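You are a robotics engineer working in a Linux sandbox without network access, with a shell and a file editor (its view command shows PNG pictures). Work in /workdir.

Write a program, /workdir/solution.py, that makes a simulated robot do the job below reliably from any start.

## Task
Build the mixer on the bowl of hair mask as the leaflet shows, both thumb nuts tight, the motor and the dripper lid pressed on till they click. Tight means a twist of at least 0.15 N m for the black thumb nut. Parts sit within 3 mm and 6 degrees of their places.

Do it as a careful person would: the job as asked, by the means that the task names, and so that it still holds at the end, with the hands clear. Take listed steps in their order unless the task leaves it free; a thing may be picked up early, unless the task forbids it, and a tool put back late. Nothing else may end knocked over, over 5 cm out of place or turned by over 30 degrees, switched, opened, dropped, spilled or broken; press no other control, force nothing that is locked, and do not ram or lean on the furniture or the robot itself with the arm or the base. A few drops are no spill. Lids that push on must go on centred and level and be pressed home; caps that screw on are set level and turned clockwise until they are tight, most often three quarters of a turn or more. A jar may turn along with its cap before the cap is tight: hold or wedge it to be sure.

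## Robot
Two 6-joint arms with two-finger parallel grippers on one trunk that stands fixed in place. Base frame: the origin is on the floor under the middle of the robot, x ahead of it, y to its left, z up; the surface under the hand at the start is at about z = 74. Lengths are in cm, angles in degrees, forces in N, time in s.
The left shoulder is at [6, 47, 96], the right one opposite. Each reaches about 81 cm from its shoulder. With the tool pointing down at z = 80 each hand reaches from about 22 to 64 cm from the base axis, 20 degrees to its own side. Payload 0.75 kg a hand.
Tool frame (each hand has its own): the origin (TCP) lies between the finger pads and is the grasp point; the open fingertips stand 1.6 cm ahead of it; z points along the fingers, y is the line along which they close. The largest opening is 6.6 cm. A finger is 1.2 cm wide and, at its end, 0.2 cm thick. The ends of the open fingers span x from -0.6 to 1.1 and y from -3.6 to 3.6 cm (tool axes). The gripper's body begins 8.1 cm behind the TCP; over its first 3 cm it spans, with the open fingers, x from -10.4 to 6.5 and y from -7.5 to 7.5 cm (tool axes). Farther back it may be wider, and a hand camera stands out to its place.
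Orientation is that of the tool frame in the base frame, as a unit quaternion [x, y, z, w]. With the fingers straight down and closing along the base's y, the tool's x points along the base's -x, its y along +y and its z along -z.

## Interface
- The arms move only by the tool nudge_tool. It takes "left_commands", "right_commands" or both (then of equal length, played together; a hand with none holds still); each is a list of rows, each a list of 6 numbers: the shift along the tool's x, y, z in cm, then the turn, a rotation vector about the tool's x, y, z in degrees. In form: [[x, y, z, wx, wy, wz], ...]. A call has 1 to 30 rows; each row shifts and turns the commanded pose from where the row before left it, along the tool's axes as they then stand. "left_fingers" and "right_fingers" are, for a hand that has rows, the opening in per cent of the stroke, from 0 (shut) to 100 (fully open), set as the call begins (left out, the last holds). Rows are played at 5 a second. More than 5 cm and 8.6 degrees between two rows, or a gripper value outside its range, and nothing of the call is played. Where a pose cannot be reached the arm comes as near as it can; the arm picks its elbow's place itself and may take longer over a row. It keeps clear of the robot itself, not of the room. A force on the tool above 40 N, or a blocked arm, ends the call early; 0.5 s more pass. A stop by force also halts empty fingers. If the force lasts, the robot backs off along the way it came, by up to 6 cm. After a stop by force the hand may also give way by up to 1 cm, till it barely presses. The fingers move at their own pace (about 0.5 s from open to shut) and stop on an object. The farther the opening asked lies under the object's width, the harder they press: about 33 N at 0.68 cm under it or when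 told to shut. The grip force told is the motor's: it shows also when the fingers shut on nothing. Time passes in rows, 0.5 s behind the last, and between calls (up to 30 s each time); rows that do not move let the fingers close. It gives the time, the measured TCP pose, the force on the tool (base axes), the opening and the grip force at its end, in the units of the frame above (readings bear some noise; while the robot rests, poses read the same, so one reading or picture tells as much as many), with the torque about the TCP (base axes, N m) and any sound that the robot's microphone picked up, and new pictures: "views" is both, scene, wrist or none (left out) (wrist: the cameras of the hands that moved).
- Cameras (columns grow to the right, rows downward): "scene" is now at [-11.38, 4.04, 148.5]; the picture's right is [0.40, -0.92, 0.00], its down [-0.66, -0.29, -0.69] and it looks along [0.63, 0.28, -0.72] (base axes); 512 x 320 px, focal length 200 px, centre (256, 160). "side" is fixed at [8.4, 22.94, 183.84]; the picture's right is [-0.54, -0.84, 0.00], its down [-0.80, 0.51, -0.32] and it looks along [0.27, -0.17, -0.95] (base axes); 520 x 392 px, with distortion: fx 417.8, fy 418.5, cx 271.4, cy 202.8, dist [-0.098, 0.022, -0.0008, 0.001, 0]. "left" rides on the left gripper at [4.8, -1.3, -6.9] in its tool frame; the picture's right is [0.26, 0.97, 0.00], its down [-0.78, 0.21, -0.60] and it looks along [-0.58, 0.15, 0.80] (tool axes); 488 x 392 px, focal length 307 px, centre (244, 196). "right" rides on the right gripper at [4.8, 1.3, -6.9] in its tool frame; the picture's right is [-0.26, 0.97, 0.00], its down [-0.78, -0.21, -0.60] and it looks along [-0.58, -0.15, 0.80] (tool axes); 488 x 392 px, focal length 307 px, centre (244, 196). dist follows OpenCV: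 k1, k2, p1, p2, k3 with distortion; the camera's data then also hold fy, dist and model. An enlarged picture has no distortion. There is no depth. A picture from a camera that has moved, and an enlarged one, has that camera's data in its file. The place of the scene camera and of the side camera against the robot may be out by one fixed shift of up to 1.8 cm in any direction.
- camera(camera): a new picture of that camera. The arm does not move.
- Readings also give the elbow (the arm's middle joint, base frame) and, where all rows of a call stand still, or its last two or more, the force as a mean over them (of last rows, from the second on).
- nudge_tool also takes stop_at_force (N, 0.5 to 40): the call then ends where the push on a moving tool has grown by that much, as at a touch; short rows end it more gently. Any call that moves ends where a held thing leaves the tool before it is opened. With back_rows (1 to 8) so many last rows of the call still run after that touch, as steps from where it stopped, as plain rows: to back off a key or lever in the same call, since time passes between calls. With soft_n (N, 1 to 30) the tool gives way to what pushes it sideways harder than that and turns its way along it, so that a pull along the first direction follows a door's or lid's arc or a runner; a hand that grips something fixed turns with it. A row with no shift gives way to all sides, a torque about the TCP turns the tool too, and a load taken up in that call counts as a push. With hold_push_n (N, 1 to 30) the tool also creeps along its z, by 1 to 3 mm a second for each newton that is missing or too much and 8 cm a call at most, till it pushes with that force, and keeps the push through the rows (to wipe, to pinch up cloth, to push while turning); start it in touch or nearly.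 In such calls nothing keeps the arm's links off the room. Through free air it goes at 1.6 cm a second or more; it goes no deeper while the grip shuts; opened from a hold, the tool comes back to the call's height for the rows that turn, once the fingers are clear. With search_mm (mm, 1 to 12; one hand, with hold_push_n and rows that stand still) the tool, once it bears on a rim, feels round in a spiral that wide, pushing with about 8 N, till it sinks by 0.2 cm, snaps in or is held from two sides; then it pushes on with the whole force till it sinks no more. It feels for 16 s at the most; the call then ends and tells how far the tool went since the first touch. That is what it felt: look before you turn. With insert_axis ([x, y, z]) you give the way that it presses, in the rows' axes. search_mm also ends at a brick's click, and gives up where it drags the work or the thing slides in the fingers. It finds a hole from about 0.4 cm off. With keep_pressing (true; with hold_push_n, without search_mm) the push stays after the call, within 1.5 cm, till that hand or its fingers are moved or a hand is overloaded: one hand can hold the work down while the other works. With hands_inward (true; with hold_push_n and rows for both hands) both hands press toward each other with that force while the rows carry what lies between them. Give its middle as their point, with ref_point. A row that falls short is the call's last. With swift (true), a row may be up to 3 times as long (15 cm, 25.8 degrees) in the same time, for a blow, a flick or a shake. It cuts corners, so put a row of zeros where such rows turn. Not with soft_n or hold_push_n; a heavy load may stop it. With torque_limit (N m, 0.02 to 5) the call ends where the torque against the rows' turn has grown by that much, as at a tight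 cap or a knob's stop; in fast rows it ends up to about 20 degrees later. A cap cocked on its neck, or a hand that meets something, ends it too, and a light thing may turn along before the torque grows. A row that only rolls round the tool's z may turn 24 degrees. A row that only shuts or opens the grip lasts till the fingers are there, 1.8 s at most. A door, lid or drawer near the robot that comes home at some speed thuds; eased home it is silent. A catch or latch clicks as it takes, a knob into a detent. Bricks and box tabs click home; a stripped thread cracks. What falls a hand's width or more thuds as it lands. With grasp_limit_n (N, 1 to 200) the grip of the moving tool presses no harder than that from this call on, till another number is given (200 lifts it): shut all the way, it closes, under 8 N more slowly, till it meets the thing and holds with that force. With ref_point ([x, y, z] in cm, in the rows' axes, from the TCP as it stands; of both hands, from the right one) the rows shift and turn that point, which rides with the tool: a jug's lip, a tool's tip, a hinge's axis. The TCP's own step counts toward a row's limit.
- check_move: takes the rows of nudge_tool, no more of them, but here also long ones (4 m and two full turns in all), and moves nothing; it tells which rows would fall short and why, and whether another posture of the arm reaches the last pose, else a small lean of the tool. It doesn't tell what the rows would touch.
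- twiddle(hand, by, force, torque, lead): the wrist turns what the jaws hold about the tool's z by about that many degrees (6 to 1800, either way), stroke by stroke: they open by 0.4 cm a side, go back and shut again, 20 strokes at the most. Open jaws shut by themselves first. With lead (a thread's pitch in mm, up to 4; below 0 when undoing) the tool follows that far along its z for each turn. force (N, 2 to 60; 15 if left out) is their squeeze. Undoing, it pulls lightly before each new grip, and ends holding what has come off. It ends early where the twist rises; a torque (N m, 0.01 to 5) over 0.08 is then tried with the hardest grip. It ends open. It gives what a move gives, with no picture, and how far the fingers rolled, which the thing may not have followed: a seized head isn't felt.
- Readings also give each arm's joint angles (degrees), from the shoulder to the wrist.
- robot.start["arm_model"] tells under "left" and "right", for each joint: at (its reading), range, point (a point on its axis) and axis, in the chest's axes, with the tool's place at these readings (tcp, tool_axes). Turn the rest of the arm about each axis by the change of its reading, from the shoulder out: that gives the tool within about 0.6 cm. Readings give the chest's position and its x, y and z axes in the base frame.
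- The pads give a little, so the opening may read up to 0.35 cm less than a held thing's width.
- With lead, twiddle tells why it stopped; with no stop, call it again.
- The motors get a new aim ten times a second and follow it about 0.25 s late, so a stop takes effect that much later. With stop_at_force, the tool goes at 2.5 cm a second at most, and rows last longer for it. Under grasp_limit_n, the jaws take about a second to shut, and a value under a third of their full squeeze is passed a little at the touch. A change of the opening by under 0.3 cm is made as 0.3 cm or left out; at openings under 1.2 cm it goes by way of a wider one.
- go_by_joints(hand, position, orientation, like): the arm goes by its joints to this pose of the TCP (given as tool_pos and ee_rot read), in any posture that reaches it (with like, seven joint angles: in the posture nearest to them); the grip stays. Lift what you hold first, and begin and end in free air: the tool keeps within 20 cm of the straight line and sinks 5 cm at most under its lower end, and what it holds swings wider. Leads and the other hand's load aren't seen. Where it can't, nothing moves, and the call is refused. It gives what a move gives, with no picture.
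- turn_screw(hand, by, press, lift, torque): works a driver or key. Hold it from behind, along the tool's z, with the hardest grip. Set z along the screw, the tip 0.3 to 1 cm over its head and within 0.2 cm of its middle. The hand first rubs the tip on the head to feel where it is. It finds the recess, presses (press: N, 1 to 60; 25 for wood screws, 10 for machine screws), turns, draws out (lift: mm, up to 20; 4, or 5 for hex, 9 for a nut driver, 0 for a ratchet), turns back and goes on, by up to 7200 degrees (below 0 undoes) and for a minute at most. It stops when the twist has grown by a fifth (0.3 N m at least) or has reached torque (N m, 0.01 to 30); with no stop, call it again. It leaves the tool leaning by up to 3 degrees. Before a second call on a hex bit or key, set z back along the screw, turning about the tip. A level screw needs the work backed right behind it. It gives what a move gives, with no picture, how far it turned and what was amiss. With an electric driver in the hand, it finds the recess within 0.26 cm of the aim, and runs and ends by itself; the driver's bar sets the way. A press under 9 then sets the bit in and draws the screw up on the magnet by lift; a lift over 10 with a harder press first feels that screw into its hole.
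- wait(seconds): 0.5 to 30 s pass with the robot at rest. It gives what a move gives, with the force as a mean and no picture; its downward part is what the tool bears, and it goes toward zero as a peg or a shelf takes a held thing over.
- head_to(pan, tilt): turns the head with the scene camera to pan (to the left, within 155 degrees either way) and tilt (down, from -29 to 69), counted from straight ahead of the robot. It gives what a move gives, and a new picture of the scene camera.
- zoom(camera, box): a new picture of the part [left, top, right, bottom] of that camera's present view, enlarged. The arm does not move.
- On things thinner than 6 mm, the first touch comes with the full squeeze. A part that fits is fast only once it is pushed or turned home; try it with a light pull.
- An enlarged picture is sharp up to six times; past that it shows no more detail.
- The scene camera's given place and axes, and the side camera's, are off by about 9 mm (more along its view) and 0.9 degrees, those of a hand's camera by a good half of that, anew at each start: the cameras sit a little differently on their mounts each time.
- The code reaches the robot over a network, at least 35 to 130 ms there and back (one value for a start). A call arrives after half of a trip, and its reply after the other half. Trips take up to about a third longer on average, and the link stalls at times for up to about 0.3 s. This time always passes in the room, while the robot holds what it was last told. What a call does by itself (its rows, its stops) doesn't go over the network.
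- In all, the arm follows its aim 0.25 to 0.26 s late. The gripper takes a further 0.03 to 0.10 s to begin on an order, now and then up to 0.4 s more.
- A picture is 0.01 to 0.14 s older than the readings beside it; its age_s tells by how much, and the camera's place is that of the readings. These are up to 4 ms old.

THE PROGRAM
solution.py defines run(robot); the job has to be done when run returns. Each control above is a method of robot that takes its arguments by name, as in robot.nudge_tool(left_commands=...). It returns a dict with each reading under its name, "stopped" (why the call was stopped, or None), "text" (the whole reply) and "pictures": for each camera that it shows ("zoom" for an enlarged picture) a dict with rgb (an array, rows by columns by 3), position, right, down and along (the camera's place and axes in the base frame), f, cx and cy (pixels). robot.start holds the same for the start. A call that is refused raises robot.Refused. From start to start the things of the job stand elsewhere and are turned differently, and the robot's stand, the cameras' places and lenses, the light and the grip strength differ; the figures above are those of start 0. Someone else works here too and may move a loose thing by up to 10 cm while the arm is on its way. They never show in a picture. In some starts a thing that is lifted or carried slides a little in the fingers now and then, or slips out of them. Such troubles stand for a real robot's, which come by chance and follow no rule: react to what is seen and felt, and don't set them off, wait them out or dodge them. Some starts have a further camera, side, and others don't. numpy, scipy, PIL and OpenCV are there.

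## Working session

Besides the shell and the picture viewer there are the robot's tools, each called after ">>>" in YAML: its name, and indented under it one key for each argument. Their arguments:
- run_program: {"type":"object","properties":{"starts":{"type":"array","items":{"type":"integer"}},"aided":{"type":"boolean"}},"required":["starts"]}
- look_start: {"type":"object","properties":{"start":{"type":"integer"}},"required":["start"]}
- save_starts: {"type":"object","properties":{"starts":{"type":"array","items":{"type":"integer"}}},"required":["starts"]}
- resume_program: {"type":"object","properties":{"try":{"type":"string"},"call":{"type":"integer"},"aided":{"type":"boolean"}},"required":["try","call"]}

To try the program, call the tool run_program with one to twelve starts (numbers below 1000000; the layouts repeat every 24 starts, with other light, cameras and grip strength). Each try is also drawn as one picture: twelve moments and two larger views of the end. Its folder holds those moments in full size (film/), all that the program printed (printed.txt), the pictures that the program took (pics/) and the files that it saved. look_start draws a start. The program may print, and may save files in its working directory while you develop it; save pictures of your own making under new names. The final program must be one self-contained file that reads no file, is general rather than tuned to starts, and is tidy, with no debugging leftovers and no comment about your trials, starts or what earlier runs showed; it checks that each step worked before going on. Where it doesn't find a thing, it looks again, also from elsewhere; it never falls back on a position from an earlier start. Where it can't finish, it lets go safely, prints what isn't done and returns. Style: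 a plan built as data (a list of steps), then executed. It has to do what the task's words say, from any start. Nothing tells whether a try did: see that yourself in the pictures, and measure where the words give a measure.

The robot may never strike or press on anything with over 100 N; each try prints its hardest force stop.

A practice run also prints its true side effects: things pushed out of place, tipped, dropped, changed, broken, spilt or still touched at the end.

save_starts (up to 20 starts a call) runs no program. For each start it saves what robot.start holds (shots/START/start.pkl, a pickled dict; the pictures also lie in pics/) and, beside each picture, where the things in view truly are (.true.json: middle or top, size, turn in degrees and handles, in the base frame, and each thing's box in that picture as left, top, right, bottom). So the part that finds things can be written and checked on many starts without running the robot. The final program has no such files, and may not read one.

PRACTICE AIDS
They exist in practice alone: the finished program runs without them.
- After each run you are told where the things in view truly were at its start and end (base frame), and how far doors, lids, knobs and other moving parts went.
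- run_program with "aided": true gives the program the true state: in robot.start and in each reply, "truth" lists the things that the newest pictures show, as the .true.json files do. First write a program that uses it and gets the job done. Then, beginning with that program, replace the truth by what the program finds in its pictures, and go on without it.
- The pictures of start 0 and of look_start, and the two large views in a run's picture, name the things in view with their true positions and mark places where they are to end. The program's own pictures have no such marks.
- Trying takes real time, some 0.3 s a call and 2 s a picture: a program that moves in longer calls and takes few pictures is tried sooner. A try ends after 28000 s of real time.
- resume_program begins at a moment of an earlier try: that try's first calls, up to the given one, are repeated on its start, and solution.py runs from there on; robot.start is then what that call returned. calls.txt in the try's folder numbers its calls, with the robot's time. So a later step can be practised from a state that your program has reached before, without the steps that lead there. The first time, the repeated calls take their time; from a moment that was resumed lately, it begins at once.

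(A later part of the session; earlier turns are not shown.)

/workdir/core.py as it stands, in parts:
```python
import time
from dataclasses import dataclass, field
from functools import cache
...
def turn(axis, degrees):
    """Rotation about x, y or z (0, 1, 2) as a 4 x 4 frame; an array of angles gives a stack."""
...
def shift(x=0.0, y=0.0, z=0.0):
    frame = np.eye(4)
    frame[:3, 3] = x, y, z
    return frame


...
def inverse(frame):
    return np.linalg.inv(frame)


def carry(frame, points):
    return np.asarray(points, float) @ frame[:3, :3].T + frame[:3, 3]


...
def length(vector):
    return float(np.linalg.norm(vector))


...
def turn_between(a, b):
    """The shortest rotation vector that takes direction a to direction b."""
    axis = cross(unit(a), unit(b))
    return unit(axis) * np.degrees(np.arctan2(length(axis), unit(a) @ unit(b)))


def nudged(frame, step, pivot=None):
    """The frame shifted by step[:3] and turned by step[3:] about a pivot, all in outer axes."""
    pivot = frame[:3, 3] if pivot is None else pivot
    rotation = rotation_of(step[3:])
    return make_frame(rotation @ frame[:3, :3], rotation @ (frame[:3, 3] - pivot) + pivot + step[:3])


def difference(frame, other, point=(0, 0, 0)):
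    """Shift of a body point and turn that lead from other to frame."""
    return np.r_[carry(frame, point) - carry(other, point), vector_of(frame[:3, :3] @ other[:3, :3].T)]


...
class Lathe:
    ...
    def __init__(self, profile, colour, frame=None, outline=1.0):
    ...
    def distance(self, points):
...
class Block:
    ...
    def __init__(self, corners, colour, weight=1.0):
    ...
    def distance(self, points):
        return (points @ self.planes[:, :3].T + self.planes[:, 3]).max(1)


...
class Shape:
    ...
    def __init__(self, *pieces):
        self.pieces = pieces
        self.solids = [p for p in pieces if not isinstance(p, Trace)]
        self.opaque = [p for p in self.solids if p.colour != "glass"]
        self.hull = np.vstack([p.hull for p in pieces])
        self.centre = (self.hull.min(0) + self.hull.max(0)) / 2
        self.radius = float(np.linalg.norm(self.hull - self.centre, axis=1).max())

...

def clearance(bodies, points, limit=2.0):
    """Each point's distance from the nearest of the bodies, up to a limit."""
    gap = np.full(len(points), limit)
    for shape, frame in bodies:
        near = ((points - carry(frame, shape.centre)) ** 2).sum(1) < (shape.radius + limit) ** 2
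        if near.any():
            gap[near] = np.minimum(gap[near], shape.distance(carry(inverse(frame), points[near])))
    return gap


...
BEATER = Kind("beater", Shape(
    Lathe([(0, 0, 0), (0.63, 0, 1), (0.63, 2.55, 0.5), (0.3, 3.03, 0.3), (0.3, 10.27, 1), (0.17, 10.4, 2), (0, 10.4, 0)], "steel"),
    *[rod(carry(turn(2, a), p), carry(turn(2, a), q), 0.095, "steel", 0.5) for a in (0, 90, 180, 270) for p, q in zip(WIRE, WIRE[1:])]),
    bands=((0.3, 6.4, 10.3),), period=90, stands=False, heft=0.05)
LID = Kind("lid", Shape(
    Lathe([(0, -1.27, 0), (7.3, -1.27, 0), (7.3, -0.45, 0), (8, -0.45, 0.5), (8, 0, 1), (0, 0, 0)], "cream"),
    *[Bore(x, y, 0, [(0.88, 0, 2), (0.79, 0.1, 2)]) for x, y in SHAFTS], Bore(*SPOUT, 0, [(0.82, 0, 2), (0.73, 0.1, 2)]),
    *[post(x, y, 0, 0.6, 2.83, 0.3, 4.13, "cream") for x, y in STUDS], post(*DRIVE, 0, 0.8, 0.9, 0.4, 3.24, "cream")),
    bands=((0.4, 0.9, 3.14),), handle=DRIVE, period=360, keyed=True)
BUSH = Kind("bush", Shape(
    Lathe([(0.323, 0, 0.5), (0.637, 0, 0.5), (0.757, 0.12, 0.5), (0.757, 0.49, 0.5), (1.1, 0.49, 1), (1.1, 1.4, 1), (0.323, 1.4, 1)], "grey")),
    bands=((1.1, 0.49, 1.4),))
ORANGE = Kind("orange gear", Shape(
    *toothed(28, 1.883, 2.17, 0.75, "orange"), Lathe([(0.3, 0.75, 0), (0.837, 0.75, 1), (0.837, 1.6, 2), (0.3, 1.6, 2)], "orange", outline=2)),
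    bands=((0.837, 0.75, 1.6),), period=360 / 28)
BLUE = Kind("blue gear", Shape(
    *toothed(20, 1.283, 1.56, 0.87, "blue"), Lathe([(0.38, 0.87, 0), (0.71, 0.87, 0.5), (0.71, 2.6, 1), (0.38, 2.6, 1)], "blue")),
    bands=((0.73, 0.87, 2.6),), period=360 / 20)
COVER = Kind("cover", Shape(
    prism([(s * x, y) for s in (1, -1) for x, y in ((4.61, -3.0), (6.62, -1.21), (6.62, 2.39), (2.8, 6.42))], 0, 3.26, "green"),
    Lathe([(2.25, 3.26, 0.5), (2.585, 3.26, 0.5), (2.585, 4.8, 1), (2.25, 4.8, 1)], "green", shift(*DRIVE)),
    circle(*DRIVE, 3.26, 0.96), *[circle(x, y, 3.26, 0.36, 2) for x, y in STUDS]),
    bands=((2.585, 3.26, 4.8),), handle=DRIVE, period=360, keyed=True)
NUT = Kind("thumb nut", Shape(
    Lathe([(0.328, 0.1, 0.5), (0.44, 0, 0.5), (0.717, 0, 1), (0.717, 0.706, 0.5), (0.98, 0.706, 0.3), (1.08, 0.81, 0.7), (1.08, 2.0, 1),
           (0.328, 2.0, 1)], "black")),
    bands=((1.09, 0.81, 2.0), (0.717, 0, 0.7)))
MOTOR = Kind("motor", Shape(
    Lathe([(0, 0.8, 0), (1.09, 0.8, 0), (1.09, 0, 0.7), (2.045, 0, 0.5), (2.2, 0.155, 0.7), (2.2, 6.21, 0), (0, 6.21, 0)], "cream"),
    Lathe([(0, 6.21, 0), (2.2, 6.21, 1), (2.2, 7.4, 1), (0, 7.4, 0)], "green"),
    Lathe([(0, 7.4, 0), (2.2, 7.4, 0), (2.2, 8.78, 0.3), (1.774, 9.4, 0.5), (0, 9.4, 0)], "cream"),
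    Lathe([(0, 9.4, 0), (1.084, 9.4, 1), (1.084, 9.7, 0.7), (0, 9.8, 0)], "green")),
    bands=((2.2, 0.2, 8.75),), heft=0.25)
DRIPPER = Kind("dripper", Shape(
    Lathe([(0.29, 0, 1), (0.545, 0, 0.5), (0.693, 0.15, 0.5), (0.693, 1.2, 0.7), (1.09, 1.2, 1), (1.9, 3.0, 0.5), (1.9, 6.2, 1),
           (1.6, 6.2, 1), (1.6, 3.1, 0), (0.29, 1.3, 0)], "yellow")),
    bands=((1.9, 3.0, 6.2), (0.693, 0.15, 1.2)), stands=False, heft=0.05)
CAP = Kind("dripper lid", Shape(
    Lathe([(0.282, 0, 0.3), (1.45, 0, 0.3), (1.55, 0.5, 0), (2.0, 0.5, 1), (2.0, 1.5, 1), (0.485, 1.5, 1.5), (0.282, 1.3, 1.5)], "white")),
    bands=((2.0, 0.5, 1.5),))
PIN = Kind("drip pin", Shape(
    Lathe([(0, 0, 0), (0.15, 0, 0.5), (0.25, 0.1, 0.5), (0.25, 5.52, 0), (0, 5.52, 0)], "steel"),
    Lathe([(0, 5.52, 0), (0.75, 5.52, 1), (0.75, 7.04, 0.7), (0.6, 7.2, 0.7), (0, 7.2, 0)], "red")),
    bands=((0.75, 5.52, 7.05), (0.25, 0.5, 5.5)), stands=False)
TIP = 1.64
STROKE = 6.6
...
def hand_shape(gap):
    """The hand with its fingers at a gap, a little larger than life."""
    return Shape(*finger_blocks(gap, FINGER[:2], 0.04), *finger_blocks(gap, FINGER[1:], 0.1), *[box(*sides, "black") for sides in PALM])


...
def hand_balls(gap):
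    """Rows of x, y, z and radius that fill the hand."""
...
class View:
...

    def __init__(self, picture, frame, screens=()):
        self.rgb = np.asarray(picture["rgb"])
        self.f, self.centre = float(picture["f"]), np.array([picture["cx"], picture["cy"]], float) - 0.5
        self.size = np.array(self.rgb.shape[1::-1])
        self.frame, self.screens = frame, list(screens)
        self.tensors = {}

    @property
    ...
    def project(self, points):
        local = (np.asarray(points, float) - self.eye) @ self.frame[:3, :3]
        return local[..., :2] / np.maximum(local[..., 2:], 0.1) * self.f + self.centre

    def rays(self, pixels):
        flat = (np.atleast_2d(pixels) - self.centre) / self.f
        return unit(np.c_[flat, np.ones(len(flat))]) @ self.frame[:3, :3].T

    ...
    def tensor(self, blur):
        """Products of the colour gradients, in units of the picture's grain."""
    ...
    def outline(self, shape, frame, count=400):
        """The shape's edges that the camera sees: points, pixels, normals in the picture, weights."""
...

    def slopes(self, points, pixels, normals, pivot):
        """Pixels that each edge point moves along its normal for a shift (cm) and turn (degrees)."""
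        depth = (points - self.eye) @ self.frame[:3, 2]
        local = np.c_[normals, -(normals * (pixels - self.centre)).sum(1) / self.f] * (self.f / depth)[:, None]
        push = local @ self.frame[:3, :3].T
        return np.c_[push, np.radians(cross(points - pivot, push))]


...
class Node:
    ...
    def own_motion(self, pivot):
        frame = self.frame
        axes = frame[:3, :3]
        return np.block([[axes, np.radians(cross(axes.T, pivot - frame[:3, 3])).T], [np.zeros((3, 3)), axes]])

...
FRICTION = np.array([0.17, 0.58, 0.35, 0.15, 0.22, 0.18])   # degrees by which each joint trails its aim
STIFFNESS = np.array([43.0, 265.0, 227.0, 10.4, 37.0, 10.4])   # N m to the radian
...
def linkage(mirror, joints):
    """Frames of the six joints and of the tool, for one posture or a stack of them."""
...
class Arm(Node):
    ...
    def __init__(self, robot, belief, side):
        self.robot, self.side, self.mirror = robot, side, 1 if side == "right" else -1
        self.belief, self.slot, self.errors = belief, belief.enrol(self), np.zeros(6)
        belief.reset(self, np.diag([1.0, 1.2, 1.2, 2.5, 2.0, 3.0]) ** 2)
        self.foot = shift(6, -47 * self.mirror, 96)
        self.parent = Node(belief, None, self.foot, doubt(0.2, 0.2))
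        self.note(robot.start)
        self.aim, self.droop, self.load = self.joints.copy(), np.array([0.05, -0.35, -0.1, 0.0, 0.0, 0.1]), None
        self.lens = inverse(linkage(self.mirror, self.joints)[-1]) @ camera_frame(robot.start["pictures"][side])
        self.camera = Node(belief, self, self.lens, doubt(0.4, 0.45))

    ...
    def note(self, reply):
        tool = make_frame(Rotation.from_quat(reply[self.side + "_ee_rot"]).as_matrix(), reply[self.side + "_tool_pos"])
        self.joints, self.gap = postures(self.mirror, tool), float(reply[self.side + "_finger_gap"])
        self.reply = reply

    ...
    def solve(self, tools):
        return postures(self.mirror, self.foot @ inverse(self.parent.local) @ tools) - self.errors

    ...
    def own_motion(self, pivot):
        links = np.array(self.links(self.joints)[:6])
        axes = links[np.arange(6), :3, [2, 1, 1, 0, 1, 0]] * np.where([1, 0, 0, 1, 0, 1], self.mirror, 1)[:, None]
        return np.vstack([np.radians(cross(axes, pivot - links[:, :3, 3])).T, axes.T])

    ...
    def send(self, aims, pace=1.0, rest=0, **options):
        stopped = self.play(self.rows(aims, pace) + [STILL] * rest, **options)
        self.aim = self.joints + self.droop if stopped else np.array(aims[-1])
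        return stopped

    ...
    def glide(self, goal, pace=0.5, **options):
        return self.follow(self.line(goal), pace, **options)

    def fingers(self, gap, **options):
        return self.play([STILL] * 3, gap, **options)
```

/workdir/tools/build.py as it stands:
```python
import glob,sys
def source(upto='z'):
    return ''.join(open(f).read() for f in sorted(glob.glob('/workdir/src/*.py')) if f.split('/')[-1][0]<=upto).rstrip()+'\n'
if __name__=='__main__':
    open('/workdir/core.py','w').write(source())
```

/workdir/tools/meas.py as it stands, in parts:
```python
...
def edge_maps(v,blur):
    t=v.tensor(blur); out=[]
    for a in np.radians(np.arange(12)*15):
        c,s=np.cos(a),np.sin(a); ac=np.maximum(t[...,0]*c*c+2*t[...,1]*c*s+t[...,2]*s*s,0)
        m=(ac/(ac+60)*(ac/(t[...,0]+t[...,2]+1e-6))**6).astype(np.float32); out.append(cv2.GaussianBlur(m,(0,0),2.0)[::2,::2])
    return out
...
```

```bash
cd /workdir; python3 - <<'E'
s=open('src/d_view.py').read()
s=s.replace('''    def __init__(self, picture, frame, screens=()):
        self.rgb''','''    def __init__(self, picture, frame, screens=()):
        self.rgb''')
s=s.replace('''        self.tensors = {}
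''','''        self.tensors, self.maps = {}, {}
''')
s=s.replace('''    def slopes(self, points''','''    def edge_maps(self, stride):
        """For each of eight directions, how near each place of a coarse grid is to an edge of that direction."""
        if stride not in self.maps:
            xx, xy, yy = np.moveaxis(self.tensor(1.0 if stride < 3 else 2.0), 2, 0)
            maps = []
            for angle in np.radians(np.arange(8) * 22.5):
                c, s = np.float32([np.cos(angle), np.sin(angle)])
                across = np.maximum(xx * (c * c) + xy * (2 * c * s) + yy * (s * s), 0)
                share = np.square(across / (xx + yy + 1e-6))
                strength = cv2.GaussianBlur(across / (across + 60) * share * share, (0, 0), 0.6 * stride)
                maps.append(strength[::stride, ::stride])
            maps = np.array(maps)
            self.maps[stride] = maps - 0.5 * maps.mean(0)
        return self.maps[stride]

    def slide(self, shape, frame, radius, stride):
        """Slides the shape's outline over the picture, by up to radius pixels. Gives the best match and its frame."""
        _, pixels, normals, weights = self.outline(shape, frame, 110)
        if len(pixels) < 10:
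            return 0.0, frame
        maps, span = self.edge_maps(stride), int(radius / stride) + 1
        x, y = np.round(pixels / stride).astype(int).T
        left, top, right, bottom = x.min() - span, y.min() - span, x.max() + span + 1, y.max() + span + 1
        patch = np.zeros((8, bottom - top, right - left), np.float32)
        inside = maps[:, max(top, 0):bottom, max(left, 0):right]
        patch[:, max(-top, 0):, max(-left, 0):][:, :inside.shape[1], :inside.shape[2]] = inside
        bins = np.round(np.degrees(np.arctan2(normals[:, 1], normals[:, 0])) / 22.5).astype(int) % 8
        votes = np.zeros((2 * span + 1, 2 * span + 1), np.float32)
        for k, i, j, weight in zip(bins, y - span - top, x - span - left, np.float32(weights)):
            votes += weight * patch[k, i:i + 2 * span + 1, j:j + 2 * span + 1]
        best = np.array(np.unravel_index(votes.argmax(), votes.shape))[::-1]
        centre = carry(frame, shape.centre)
        ray = self.rays(self.project(centre) + stride * (best - span))[0]
        return float(votes.max() / (weights.sum() + 3)), nudged(frame, np.r_[0, 0, 0, turn_between(centre - self.eye, ray)], self.eye)

    def slopes(self, points''')
open('src/d_view.py','w').write(s)
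s=open('src/f_arm.py').read()
s=s.replace("self.aim = self.joints + self.droop if stopped else np.array(aims[-1])","self.aim = self.joints if stopped else np.array(aims[-1])\n        self.adrift = self.adrift or bool(stopped)")
s=s.replace("        self.lens =","        self.adrift, self.heard = False, \"\"\n        self.lens =")
s=s.replace('''    def fingers(self''','''    def settle(self, goal, point=(0, 0, 0), within=0.05, tries=3):
        """Corrects the pose until a point of the tool is over its place. Returns how far off it stays."""
        for _ in range(tries):
            miss = difference(goal, self.frame, point)
            if length(miss[:2]) < within and abs(miss[2]) < 3 * within and length(miss[3:]) < 16 * within:
                break
            self.glide(goal)
        return length(difference(goal, self.frame, point)[:3])

    def press(self, goal, way, force, point=(0, 0, 0), **options):
        """Aims at a goal, and so far beyond it that a blocked tool pushes along way with the force (N)."""
        joints = self.solve(goal)
        direction = np.sign(self.solve(shift(*way) @ goal) - joints)
        torque = np.degrees(self.own_motion(carry(self.frame, point))[:3].T) @ way * force / 100
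        ahead = np.where(np.abs(self.solve(shift(*way) @ goal) - joints) > 0.1, direction * FRICTION, 0)
        return self.send([joints + self.droop + ahead + np.degrees(torque / STIFFNESS)], 0.25, 1, **options)

    def relax(self):
        return self.send([self.joints + self.droop], 0.5)

    def anchor(self):
        """After a stop the commanded pose is not known exactly: sets it anew. For free air only."""
        if self.adrift:
            tool = linkage(self.mirror, self.joints)[-1]
            self.aim, self.adrift = self.joints, False
            with suppress(self.robot.Refused):
                self.note(self.robot.go_by_joints(hand=self.side, position=tool[:3, 3].tolist(), like=np.insert(self.joints, 2, 0).tolist(),
                                                  orientation=Rotation.from_matrix(tool[:3, :3]).as_quat().tolist()))

    @property
    def push(self):
        """The upward force on the tool."""
        return self.reply[self.side + "_force"][2]

    def fingers(self''')
open('src/f_arm.py','w').write(s)
s=open('src/a_base.py').read()
s=s.replace("import time\n","from contextlib import suppress\n")
open('src/a_base.py','w').write(s)
E
cat > src/g_grips.py <<'E'
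# ---------------------------------------------------------------- ways to hold a part

SPINS = turn(2, np.arange(0, 360, 15))
LEEWAY = 0.5   # between each open finger and the part


def spread_balls(frames, balls):
    """The balls as each of the frames carries them."""
    middles = balls[:, :3] @ np.swapaxes(frames[..., :3, :3], -1, -2) + frames[..., None, :3, 3]
    return np.concatenate([middles, np.broadcast_to(balls[:, 3:], middles.shape[:-1] + (1,))], -1)


def room_for(balls, bodies, limit=1.0):
    """For each set of balls, its least distance from the bodies, up to a limit."""
    flat = balls.reshape(-1, 4)
    gap = np.full(len(flat), limit)
    if len(flat):
        low, high = flat[:, :3].min(0) - 6, flat[:, :3].max(0) + 6
        for shape, frame in bodies:
            centre = carry(frame, shape.centre)
            if (centre + shape.radius > low).all() and (centre - shape.radius < high).all():
                local = carry(inverse(frame), flat[:, :3])
                near = (np.abs(local - shape.centre) - shape.half).max(1) < flat[:, 3] + limit
                if near.any():
                    gap[near] = np.minimum(gap[near], shape.distance(local[near]) - flat[near, 3])
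    return gap.reshape(balls.shape[:-1]).min(-1)


def opening(width):
    return round(min(width + 2 * LEEWAY, STROKE), 1)


def bite(hold, handle, low, high):
    """How long a piece of a band lies between the pads."""
    x, _, z = carry(hold, [(*handle, height) for height in np.linspace(low, high, 60)]).T
    back = TIP - z
    return (high - low) * np.mean((back > 0.05) & (back < 1.8) & (x > -0.12 - 0.36 * back) & (x < 0.8 + 0.2 * back))


@dataclass
class Grips:
    """All ways to hold a kind of part: holds[k, s] is the part's frame in the tool's, for grip k at spin s."""

    holds: np.ndarray
    width: np.ndarray
    pitch: np.ndarray   # 0 from the part's top, 90 from its side, 180 from below
    cost: np.ndarray

    def nearest(self, hold, width):
        """The grip and the spin that come closest to a measured hold."""
        turned = np.linalg.norm(self.holds[..., :3, :3] - hold[:3, :3], axis=(-1, -2))
        shifted = np.linalg.norm(self.holds[..., :3, 3] - hold[:3, 3], axis=-1)
        miss = 3 * turned + shifted + 4 * np.abs(self.width - width)[:, None]
        return np.unravel_index(miss.argmin(), miss.shape)


@cache
def grips_of(kind):
    found = []
    for (radius, low, high), pitch in product(kind.bands, range(-165, 181, 15)):
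        long = high - low > 2.5
        heights = np.linspace(low + 0.8, high - 0.8, 3) if long else np.linspace(low + 0.2, high - 0.2, 5)
        for spin in SPINS if kind.keyed else SPINS[:1]:
            options = []
            for height, depth in product(heights, (0.7,) if long or kind.keyed else (0.7, 1.0, 1.3)):
                across = 0.0 if kind is NUT and pitch == 0 else 0.3
                hold = shift(across, 0, depth) @ turn(1, 180 + pitch) @ spin @ shift(-kind.handle[0], -kind.handle[1], -height)
                grasped = bite(hold, kind.handle, low, high)
                if grasped > 0.42 and (abs(pitch) <= 60 or not kind.keyed):
                    options.append((hold, grasped, height))
            if options:
                holds = np.array([option[0] for option in options])
                near = spread_balls(inverse(holds), hand_balls(round(2 * radius + 0.4, 1)))
                wide = spread_balls(inverse(holds)[:, None] @ [shift(), shift(z=-1.5)], hand_balls(opening(2 * radius)))
                body = [(kind.shape, shift())]
                options = [o for o, a, b in zip(options, room_for(near, body), room_for(wide, body).min(1)) if min(a, b) > 0.15]
            if options and not long:
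                ends = (max(options, key=lambda o: o[1]), max(options, key=lambda o: o[2]), min(options, key=lambda o: o[2]))
                options = list({id(o): o for o in ends[:1 if kind.keyed else 3]}.values())
            for hold, grasped, height in options:
                lever = length(carry(hold, kind.shape.centre - (*kind.handle, height)) - hold[:3, 3])
                sideways = abs(carry(hold, kind.shape.centre)[0]) if kind.keyed else 0.0
                spun = [hold] if kind.keyed else hold @ SPINS
                found.append((spun, 2 * radius, pitch, 1.0 / grasped + kind.heft * lever + 0.15 * sideways))
    return Grips(*map(np.array, zip(*found)))


@cache
def passes_of(kind):
    """For each two grips, the spin at which the second hand clears the first best, and how well it does."""
    grips = grips_of(kind)
    count = len(grips.width)
    room, spin = np.full((count, count), -1.0), np.zeros((count, count), int)
    for width in np.unique(grips.width) if not kind.keyed else ():
        takers = np.flatnonzero(grips.width == width)
        balls = hand_balls(round(width + LEEWAY, 1))
        for giver in range(count):
            tools = grips.holds[giver, 0] @ inverse(grips.holds[takers, ::6])
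            facing, gaps = tools[..., 2, 2] < 0.05, np.full(tools.shape[:2], -1.0)
            hand = [(hand_shape(round(grips.width[giver] + LEEWAY, 1)), shift())]
            gaps[facing] = room_for(spread_balls(tools[facing], balls), hand, 0.8)
            room[giver, takers], spin[giver, takers] = gaps.max(1), 6 * gaps.argmax(1)
    return room, spin


E
python3 - <<'E'
s=open('/workdir/src/b_solids.py').read()
s=s.replace("        self.radius = float","        self.half = np.ptp(self.hull, axis=0) / 2\n        self.radius = float")
a=s.index("def clearance(bodies")
s=s[:a]
open('/workdir/src/b_solids.py','w').write(s)
E
python3 tools/build.py; cat > /tmp/c.py <<'E'
import sys,time; sys.path.insert(0,'/workdir')
from core import *
for k in (BEATER,LID,BUSH,ORANGE,BLUE,COVER,NUT,MOTOR,DRIPPER,CAP,PIN):
    t=time.time(); g=grips_of(k); t1=time.time(); r,s=passes_of(k); t2=time.time()
    top=np.abs(g.pitch)<=15
    print(k.name,len(g.width),'%.1f %.1f'%(t1-t,t2-t1),sorted(set(g.pitch.tolist()))[::3],(r>.3).sum(),'givers for top:',sorted(set((round(w,1),p) for w,p in zip(g.width[(r[:,top&(g.width==g.width[0])]>.3).any(1)].tolist(),np.abs(g.pitch[(r[:,top&(g.width==g.width[0])]>.3).any(1)]).tolist()))))
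E
python3 /tmp/c.py
```

```text
beater 55 0.1 0.5 [-135, -90, -45, 0, 45, 90, 135] 205 givers for top: [(0.6, 75), (0.6, 90), (0.6, 105), (0.6, 120), (0.6, 135)]
lid 206 0.5 0.0 [-60, -15, 30] 0 givers for top: []
bush 50 0.1 0.4 [-165, -120, -75, -30, 15, 60, 105, 150] 495 givers for top: [(2.2, 90), (2.2, 105), (2.2, 120), (2.2, 135), (2.2, 150), (2.2, 165), (2.2, 180)]
orange gear 4 0.1 0.0 [-15] 0 givers for top: []
blue gear 35 0.1 0.1 [-105, -60, -15, 30, 75] 0 givers for top: []
cover 212 0.3 0.0 [-60, -15, 30] 0 givers for top: []
thumb nut 67 0.1 0.9 [-165, -120, -75, -30, 15, 60, 105, 150] 978 givers for top: [(1.4, 180), (2.2, 90), (2.2, 105), (2.2, 120), (2.2, 135), (2.2, 150), (2.2, 165), (2.2, 180)]
motor 64 0.0 0.5 [-165, -120, -75, -30, 15, 60, 105, 150] 2299 givers for top: [(4.4, 75), (4.4, 90), (4.4, 105), (4.4, 120), (4.4, 135), (4.4, 150), (4.4, 165), (4.4, 180)]
dripper 90 0.1 1.1 [-165, -120, -75, -30, 15, 60, 105, 150] 3776 givers for top: [(1.4, 90), (1.4, 105), (1.4, 120), (1.4, 135), (1.4, 150), (1.4, 165), (1.4, 180), (3.8, 90), (3.8, 105), (3.8, 120), (3.8, 135), (3.8, 150), (3.8, 165), (3.8, 180)]
dripper lid 56 0.1 0.5 [-165, -120, -75, -30, 15, 60, 105, 150] 1053 givers for top: [(4.0, 90), (4.0, 105), (4.0, 120), (4.0, 135), (4.0, 150), (4.0, 165), (4.0, 180)]
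drip pin 116 0.1 2.0 [-165, -120, -75, -30, 15, 60, 105, 150] 3782 givers for top: [(0.5, 75), (0.5, 90), (0.5, 105), (0.5, 120), (0.5, 135), (0.5, 150), (0.5, 165), (0.5, 180), (1.5, 120), (1.5, 135), (1.5, 165), (1.5, 180)]
```

```bash
cd /workdir; ls; wc -l src/*.py tools/*.py; cat src/a_base.py src/b_solids.py
```

```text
__pycache__
core.py
dev.py
kin0.py
pics
runs
shots
solution.py
src
start0
tools
v
  110 src/a_base.py
  199 src/b_solids.py
  124 src/c_parts.py
  165 src/d_view.py
   82 src/e_belief.py
  208 src/f_arm.py
  105 src/g_grips.py
    5 tools/build.py
   40 tools/fing.py
   19 tools/hid1.py
   39 tools/hid2.py
   67 tools/meas.py
   65 tools/models.py
   15 tools/mont.py
 1243 total
from contextlib import suppress
from dataclasses import dataclass, field
from functools import cache
from itertools import product

import cv2
import numpy as np
from scipy.spatial import ConvexHull
from scipy.spatial.transform import Rotation

cv2.setNumThreads(1)

# ---------------------------------------------------------------- frames (cm, degrees)

UP = np.array([0.0, 0.0, 1.0])
TABLE_Z = 74.0
BOARD_Z = 74.8


def turn(axis, degrees):
    """Rotation about x, y or z (0, 1, 2) as a 4 x 4 frame; an array of angles gives a stack."""
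    angle = np.radians(degrees)
    frame = np.zeros(np.shape(angle) + (4, 4))
    i, j = (axis + 1) % 3, (axis + 2) % 3
    frame[..., axis, axis] = frame[..., 3, 3] = 1
    frame[..., i, i] = frame[..., j, j] = np.cos(angle)
    frame[..., j, i] = np.sin(angle)
    frame[..., i, j] = -np.sin(angle)
    return frame


def shift(x=0.0, y=0.0, z=0.0):
    frame = np.eye(4)
    frame[:3, 3] = x, y, z
    return frame


def make_frame(rotation, position):
    frame = np.eye(4)
    frame[:3, :3], frame[:3, 3] = rotation, position
    return frame


def inverse(frame):
    return np.linalg.inv(frame)


def carry(frame, points):
    return np.asarray(points, float) @ frame[:3, :3].T + frame[:3, 3]


def unit(vectors):
    return vectors / np.maximum(np.linalg.norm(vectors, axis=-1, keepdims=True), 1e-12)


def length(vector):
    return float(np.linalg.norm(vector))


def cross(a, b):
    return a[..., [1, 2, 0]] * b[..., [2, 0, 1]] - a[..., [2, 0, 1]] * b[..., [1, 2, 0]]


def rotation_of(vector):
    return cv2.Rodrigues(np.radians(np.asarray(vector, float)))[0]


def vector_of(rotation):
    return Rotation.from_matrix(rotation).as_rotvec(degrees=True)


def turn_between(a, b):
    """The shortest rotation vector that takes direction a to direction b."""
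    axis = cross(unit(a), unit(b))
    return unit(axis) * np.degrees(np.arctan2(length(axis), unit(a) @ unit(b)))


def nudged(frame, step, pivot=None):
    """The frame shifted by step[:3] and turned by step[3:] about a pivot, all in outer axes."""
    pivot = frame[:3, 3] if pivot is None else pivot
    rotation = rotation_of(step[3:])
    return make_frame(rotation @ frame[:3, :3], rotation @ (frame[:3, 3] - pivot) + pivot + step[:3])


def difference(frame, other, point=(0, 0, 0)):
    """Shift of a body point and turn that lead from other to frame."""
    return np.r_[carry(frame, point) - carry(other, point), vector_of(frame[:3, :3] @ other[:3, :3].T)]


def tilt_of(frame):
    return float(np.degrees(np.arccos(np.clip(frame[2, 2], -1, 1))))


def yaw_of(frame):
    return float(np.degrees(np.arctan2(frame[1, 0] - frame[0, 1], frame[0, 0] + frame[1, 1])))


def wrap(degrees, period=360.0):
    return (degrees + period / 2) % period - period / 2


def levelled(frame):
    return shift(*frame[:3, 3]) @ turn(2, yaw_of(frame))


def ring(radius, count, phase=0.0):
    angles = np.radians(phase + np.arange(count) * 360 / count)
    return radius * np.c_[np.cos(angles), np.sin(angles)]


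# ---------------------------------------------------------------- solids


def strokes(starts, ends, spacing):
    """Points and directions along straight edges."""
    span = np.linalg.norm(ends - starts, axis=1)
    counts = np.maximum(np.round(span / spacing).astype(int), 1)
    index = np.repeat(np.arange(len(starts)), counts)
    share = (np.arange(len(index)) - np.repeat(np.cumsum(counts) - counts, counts) + 0.5) / counts[index]
    return starts[index] + share[:, None] * (ends - starts)[index], unit(ends - starts)[index], index


class Lathe:
    """A turned solid. The profile runs anticlockwise through (radius, height, weight of that edge)."""

    def __init__(self, profile, colour, frame=None, outline=1.0):
        profile = np.array(profile, float)
        self.corners, self.weights = profile[:, :2], profile[:, 2]
        self.steps = np.roll(self.corners, -1, 0) - self.corners
        self.walls = (self.corners[:, 0] + np.roll(self.corners[:, 0], -1)) > 1e-6
        self.colour, self.outline = colour, outline
        self.frame = np.eye(4) if frame is None else frame
        self.back = inverse(self.frame)
        self.hull = carry(self.frame, [(*xy, z) for r, z in self.corners for xy in ring(r, 16)])

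    def edges(self, eye, spacing):
        eye = carry(self.back, eye)
        found = []
        for (radius, z), weight in zip(self.corners, self.weights):
            if weight > 0:
                xy = ring(1.0, max(int(2 * np.pi * radius / spacing), 12), 7.0)
                flat = np.zeros(len(xy))
                found.append((np.c_[radius * xy, flat + z], np.c_[-xy[:, 1], xy[:, 0], flat], flat + weight))
        sides = (self.steps[:, 1] > 0.5 * spacing) & self.walls & (self.outline > 0)
        start, step = self.corners[sides], self.steps[sides]
        cosine = (start[:, 0] + step[:, 0] / step[:, 1] * (eye[2] - start[:, 1])) / max(length(eye[:2]), 1e-6)
        seen = np.abs(cosine) < 0.97
        if seen.any():
            start, end = np.tile(start[seen], (2, 1)), np.tile((start + step)[seen], (2, 1))
            angle = np.arctan2(eye[1], eye[0]) + np.r_[np.arccos(cosine[seen]), -np.arccos(cosine[seen])]
            way = np.c_[np.cos(angle), np.sin(angle)]
            points, along, _ = strokes(np.c_[way * start[:, :1], start[:, 1]], np.c_[way * end[:, :1], end[:, 1]], spacing)
            found.append((points, along, np.full(len(points), self.outline)))
        return [(carry(self.frame, p), d @ self.frame[:3, :3].T, w) for p, d, w in found]

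    def hit(self, eye, rays):
        """How far along each ray the solid begins."""
        eye, rays = carry(self.back, eye), rays @ self.frame[:3, :3]
        (r, z), (dr, dz) = self.corners[self.walls].T, self.steps[self.walls].T
        flat = np.abs(dz) < 1e-6
        rise = np.where(np.abs(rays[:, 2:]) < 1e-9, 1e-9, rays[:, 2:])
        a0, b0, c0 = (rays[:, :2] ** 2).sum(1)[:, None], (rays[:, :2] @ eye[:2])[:, None], eye[:2] @ eye[:2]
        t = (z[flat] - eye[2]) / rise
        share = (np.sqrt(np.maximum(a0 * t * t + 2 * b0 * t + c0, 0)) - r[flat]) / dr[flat]
        nearest = np.where((share >= 0) & (share <= 1) & (t > 0), t, np.inf).min(1, initial=np.inf)
        r, z, slope, dz = r[~flat], z[~flat], dr[~flat] / dz[~flat], dz[~flat]
        m, k = r + slope * (eye[2] - z), slope * rise
        a, b, c = a0 - k * k + 1e-12, b0 - m * k, c0 - m * m
        square = b * b - a * c
        root = np.sqrt(np.maximum(square, 0))
        for t in ((-b - root) / a, (-b + root) / a):
            share = (eye[2] + t * rise - z) / dz
            good = (square > 0) & (share >= 0) & (share <= 1) & (t > 0)
            nearest = np.minimum(nearest, np.where(good, t, np.inf).min(1, initial=np.inf))
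        return nearest

    def distance(self, points):
        points = carry(self.back, points)
        r = np.hypot(points[:, :1], points[:, 1:2]) - self.corners[self.walls, 0]
        z = points[:, 2:] - self.corners[self.walls, 1]
        dr, dz = self.steps[self.walls].T
        share = np.clip((r * dr + z * dz) / (dr * dr + dz * dz), 0, 1)
        gap = np.sqrt(((r - share * dr) ** 2 + (z - share * dz) ** 2).min(1))
        crossings = ((z >= 0) != (z >= dz)) & (r < z * dr / np.where(dz == 0, 1, dz))
        return np.where(crossings.sum(1) % 2 == 1, -gap, gap)


class Block:
    """A convex solid round the given corners."""

    def __init__(self, corners, colour, weight=1.0):
        self.hull, self.colour = np.array(corners, float), colour
        hull = ConvexHull(self.hull)
        self.planes = hull.equations[np.unique(hull.equations.round(4), axis=0, return_index=True)[1]]
        ends = [(np.delete(face, k), i, j) for i, face in enumerate(hull.simplices)
                for k, j in enumerate(hull.neighbors[i]) if i < j and hull.equations[i, :3] @ hull.equations[j, :3] < 0.999]
        self.ends = self.hull[np.array([e[0] for e in ends])]
        self.faces = hull.equations[np.array([e[1:] for e in ends])]
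        self.weight = weight

    def edges(self, eye, spacing):
        facing = (self.faces @ np.r_[eye, 1] > 0).sum(1)
        if self.weight == 0 or not facing.any():
            return []
        points, along, index = strokes(self.ends[facing > 0, 0], self.ends[facing > 0, 1], spacing)
        sharp = 1 - (self.faces[:, 0, :3] * self.faces[:, 1, :3]).sum(1)
        return [(points, along, self.weight * np.where(facing == 1, 1, np.minimum(sharp, 1))[facing > 0][index])]

    def hit(self, eye, rays):
        height, closing = self.planes @ np.r_[eye, 1], rays @ self.planes[:, :3].T
        t = -height / np.where(np.abs(closing) < 1e-9, 1e-9, closing)
        enter, leave = np.where(closing < 0, t, 0).max(1), np.where(closing >= 0, t, np.inf).min(1)
        return np.where(enter < leave, enter, np.inf)

    def distance(self, points):
        return (points @ self.planes[:, :3].T + self.planes[:, 3]).max(1)


class Trace:
    """Edges without a body: a closed line of corners at some height, or a circle."""

    colour = None

    def __init__(self, outline, z, weight=1.0, keep=None):
        self.hull = np.c_[outline, np.full(len(outline), z)]
        self.keep = np.arange(len(outline)) if keep is None else np.array(keep)
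        self.weight = weight

    def edges(self, eye, spacing):
        starts, ends = self.hull[self.keep], np.roll(self.hull, -1, 0)[self.keep]
        points, along, _ = strokes(starts, ends, spacing)
        stride = max(int(len(points) * spacing / np.linalg.norm(ends - starts, axis=1).sum()), 1)
        stride -= 1 - stride % 2
        return [(points[::stride], along[::stride], np.full(len(points[::stride]), self.weight))]


class Bore(Trace):
    """A round hole in a level face; rims are (radius, depth, weight), from the face down."""

    def __init__(self, x, y, z, rims):
        super().__init__(ring(rims[0][0], 8) + (x, y), z)
        self.middle, self.rims = np.array([x, y, z]), rims

    def edges(self, eye, spacing):
        eye, found = eye - self.middle, []
        for k, (radius, depth, weight) in enumerate(self.rims if eye[2] > 0 else ()):
            xy = ring(1.0, max(int(2 * np.pi * radius / spacing), 12), 7.0)
            points = np.c_[radius * xy, np.full(len(xy), -depth)]
            keep = np.ones(len(xy), bool)
            for wide, level, _ in self.rims[:k]:
                keep &= np.linalg.norm(points[:, :2] + (eye - points)[:, :2] * (depth - level) / (eye[2] + depth), axis=1) < wide
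            points = points + (eye - points) * depth / (eye[2] + depth) + self.middle
            found.append((points[keep], np.c_[-xy[:, 1], xy[:, 0], 0 * xy[:, 0]][keep], np.full(keep.sum(), weight)))
        return found


def circle(x, y, z, radius, weight=1.0):
    return Trace(ring(radius, 72) + (x, y), z, weight)


def prism(outline, low, high, colour, weight=1.0):
    return Block([(*xy, z) for xy in outline for z in (low, high)], colour, weight)


def box(x, y, z, colour=None, weight=1.0):
    return Block([(a, b, c) for a in x for b in y for c in z], colour, weight)


def rod(start, end, radius, colour, outline=1.0):
    way = np.subtract(end, start)
    frame = make_frame(rotation_of(turn_between(UP, way)), start)
    return Lathe([(0, 0, 0), (radius, 0, 0), (radius, length(way), 0), (0, length(way), 0)], colour, frame, outline)


class Shape:
    """Solids and traces that make up one rigid thing. Glass solids hide nothing."""

    def __init__(self, *pieces):
        self.pieces = pieces
        self.solids = [p for p in pieces if not isinstance(p, Trace)]
        self.opaque = [p for p in self.solids if p.colour != "glass"]
        self.hull = np.vstack([p.hull for p in pieces])
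        self.centre = (self.hull.min(0) + self.hull.max(0)) / 2
        self.half = np.ptp(self.hull, axis=0) / 2
        self.radius = float(np.linalg.norm(self.hull - self.centre, axis=1).max())

    def edges(self, eye, spacing):
        found = [e for piece in self.pieces for e in piece.edges(eye, spacing)]
        return [np.concatenate(column) for column in zip(*found)]

    def hit(self, eye, rays):
        return np.array([solid.hit(eye, rays) for solid in self.opaque]).reshape(-1, len(rays))

    def distance(self, points):
        return np.min([solid.distance(points) for solid in self.solids], axis=0)


def depth_along(bodies, eye, rays):
    """How far each ray runs before it meets one of the (shape, frame) bodies."""
    depth = np.full(len(rays), np.inf)
    for shape, frame in bodies:
        centre = carry(frame, shape.centre) - eye
        near = centre @ centre - np.maximum(rays @ centre, 0) ** 2 < shape.radius ** 2
        if near.any():
            found = shape.hit(carry(inverse(frame), eye), rays[near] @ frame[:3, :3]).min(0, initial=np.inf)
            depth[near] = np.minimum(depth[near], found)
    return depth
```

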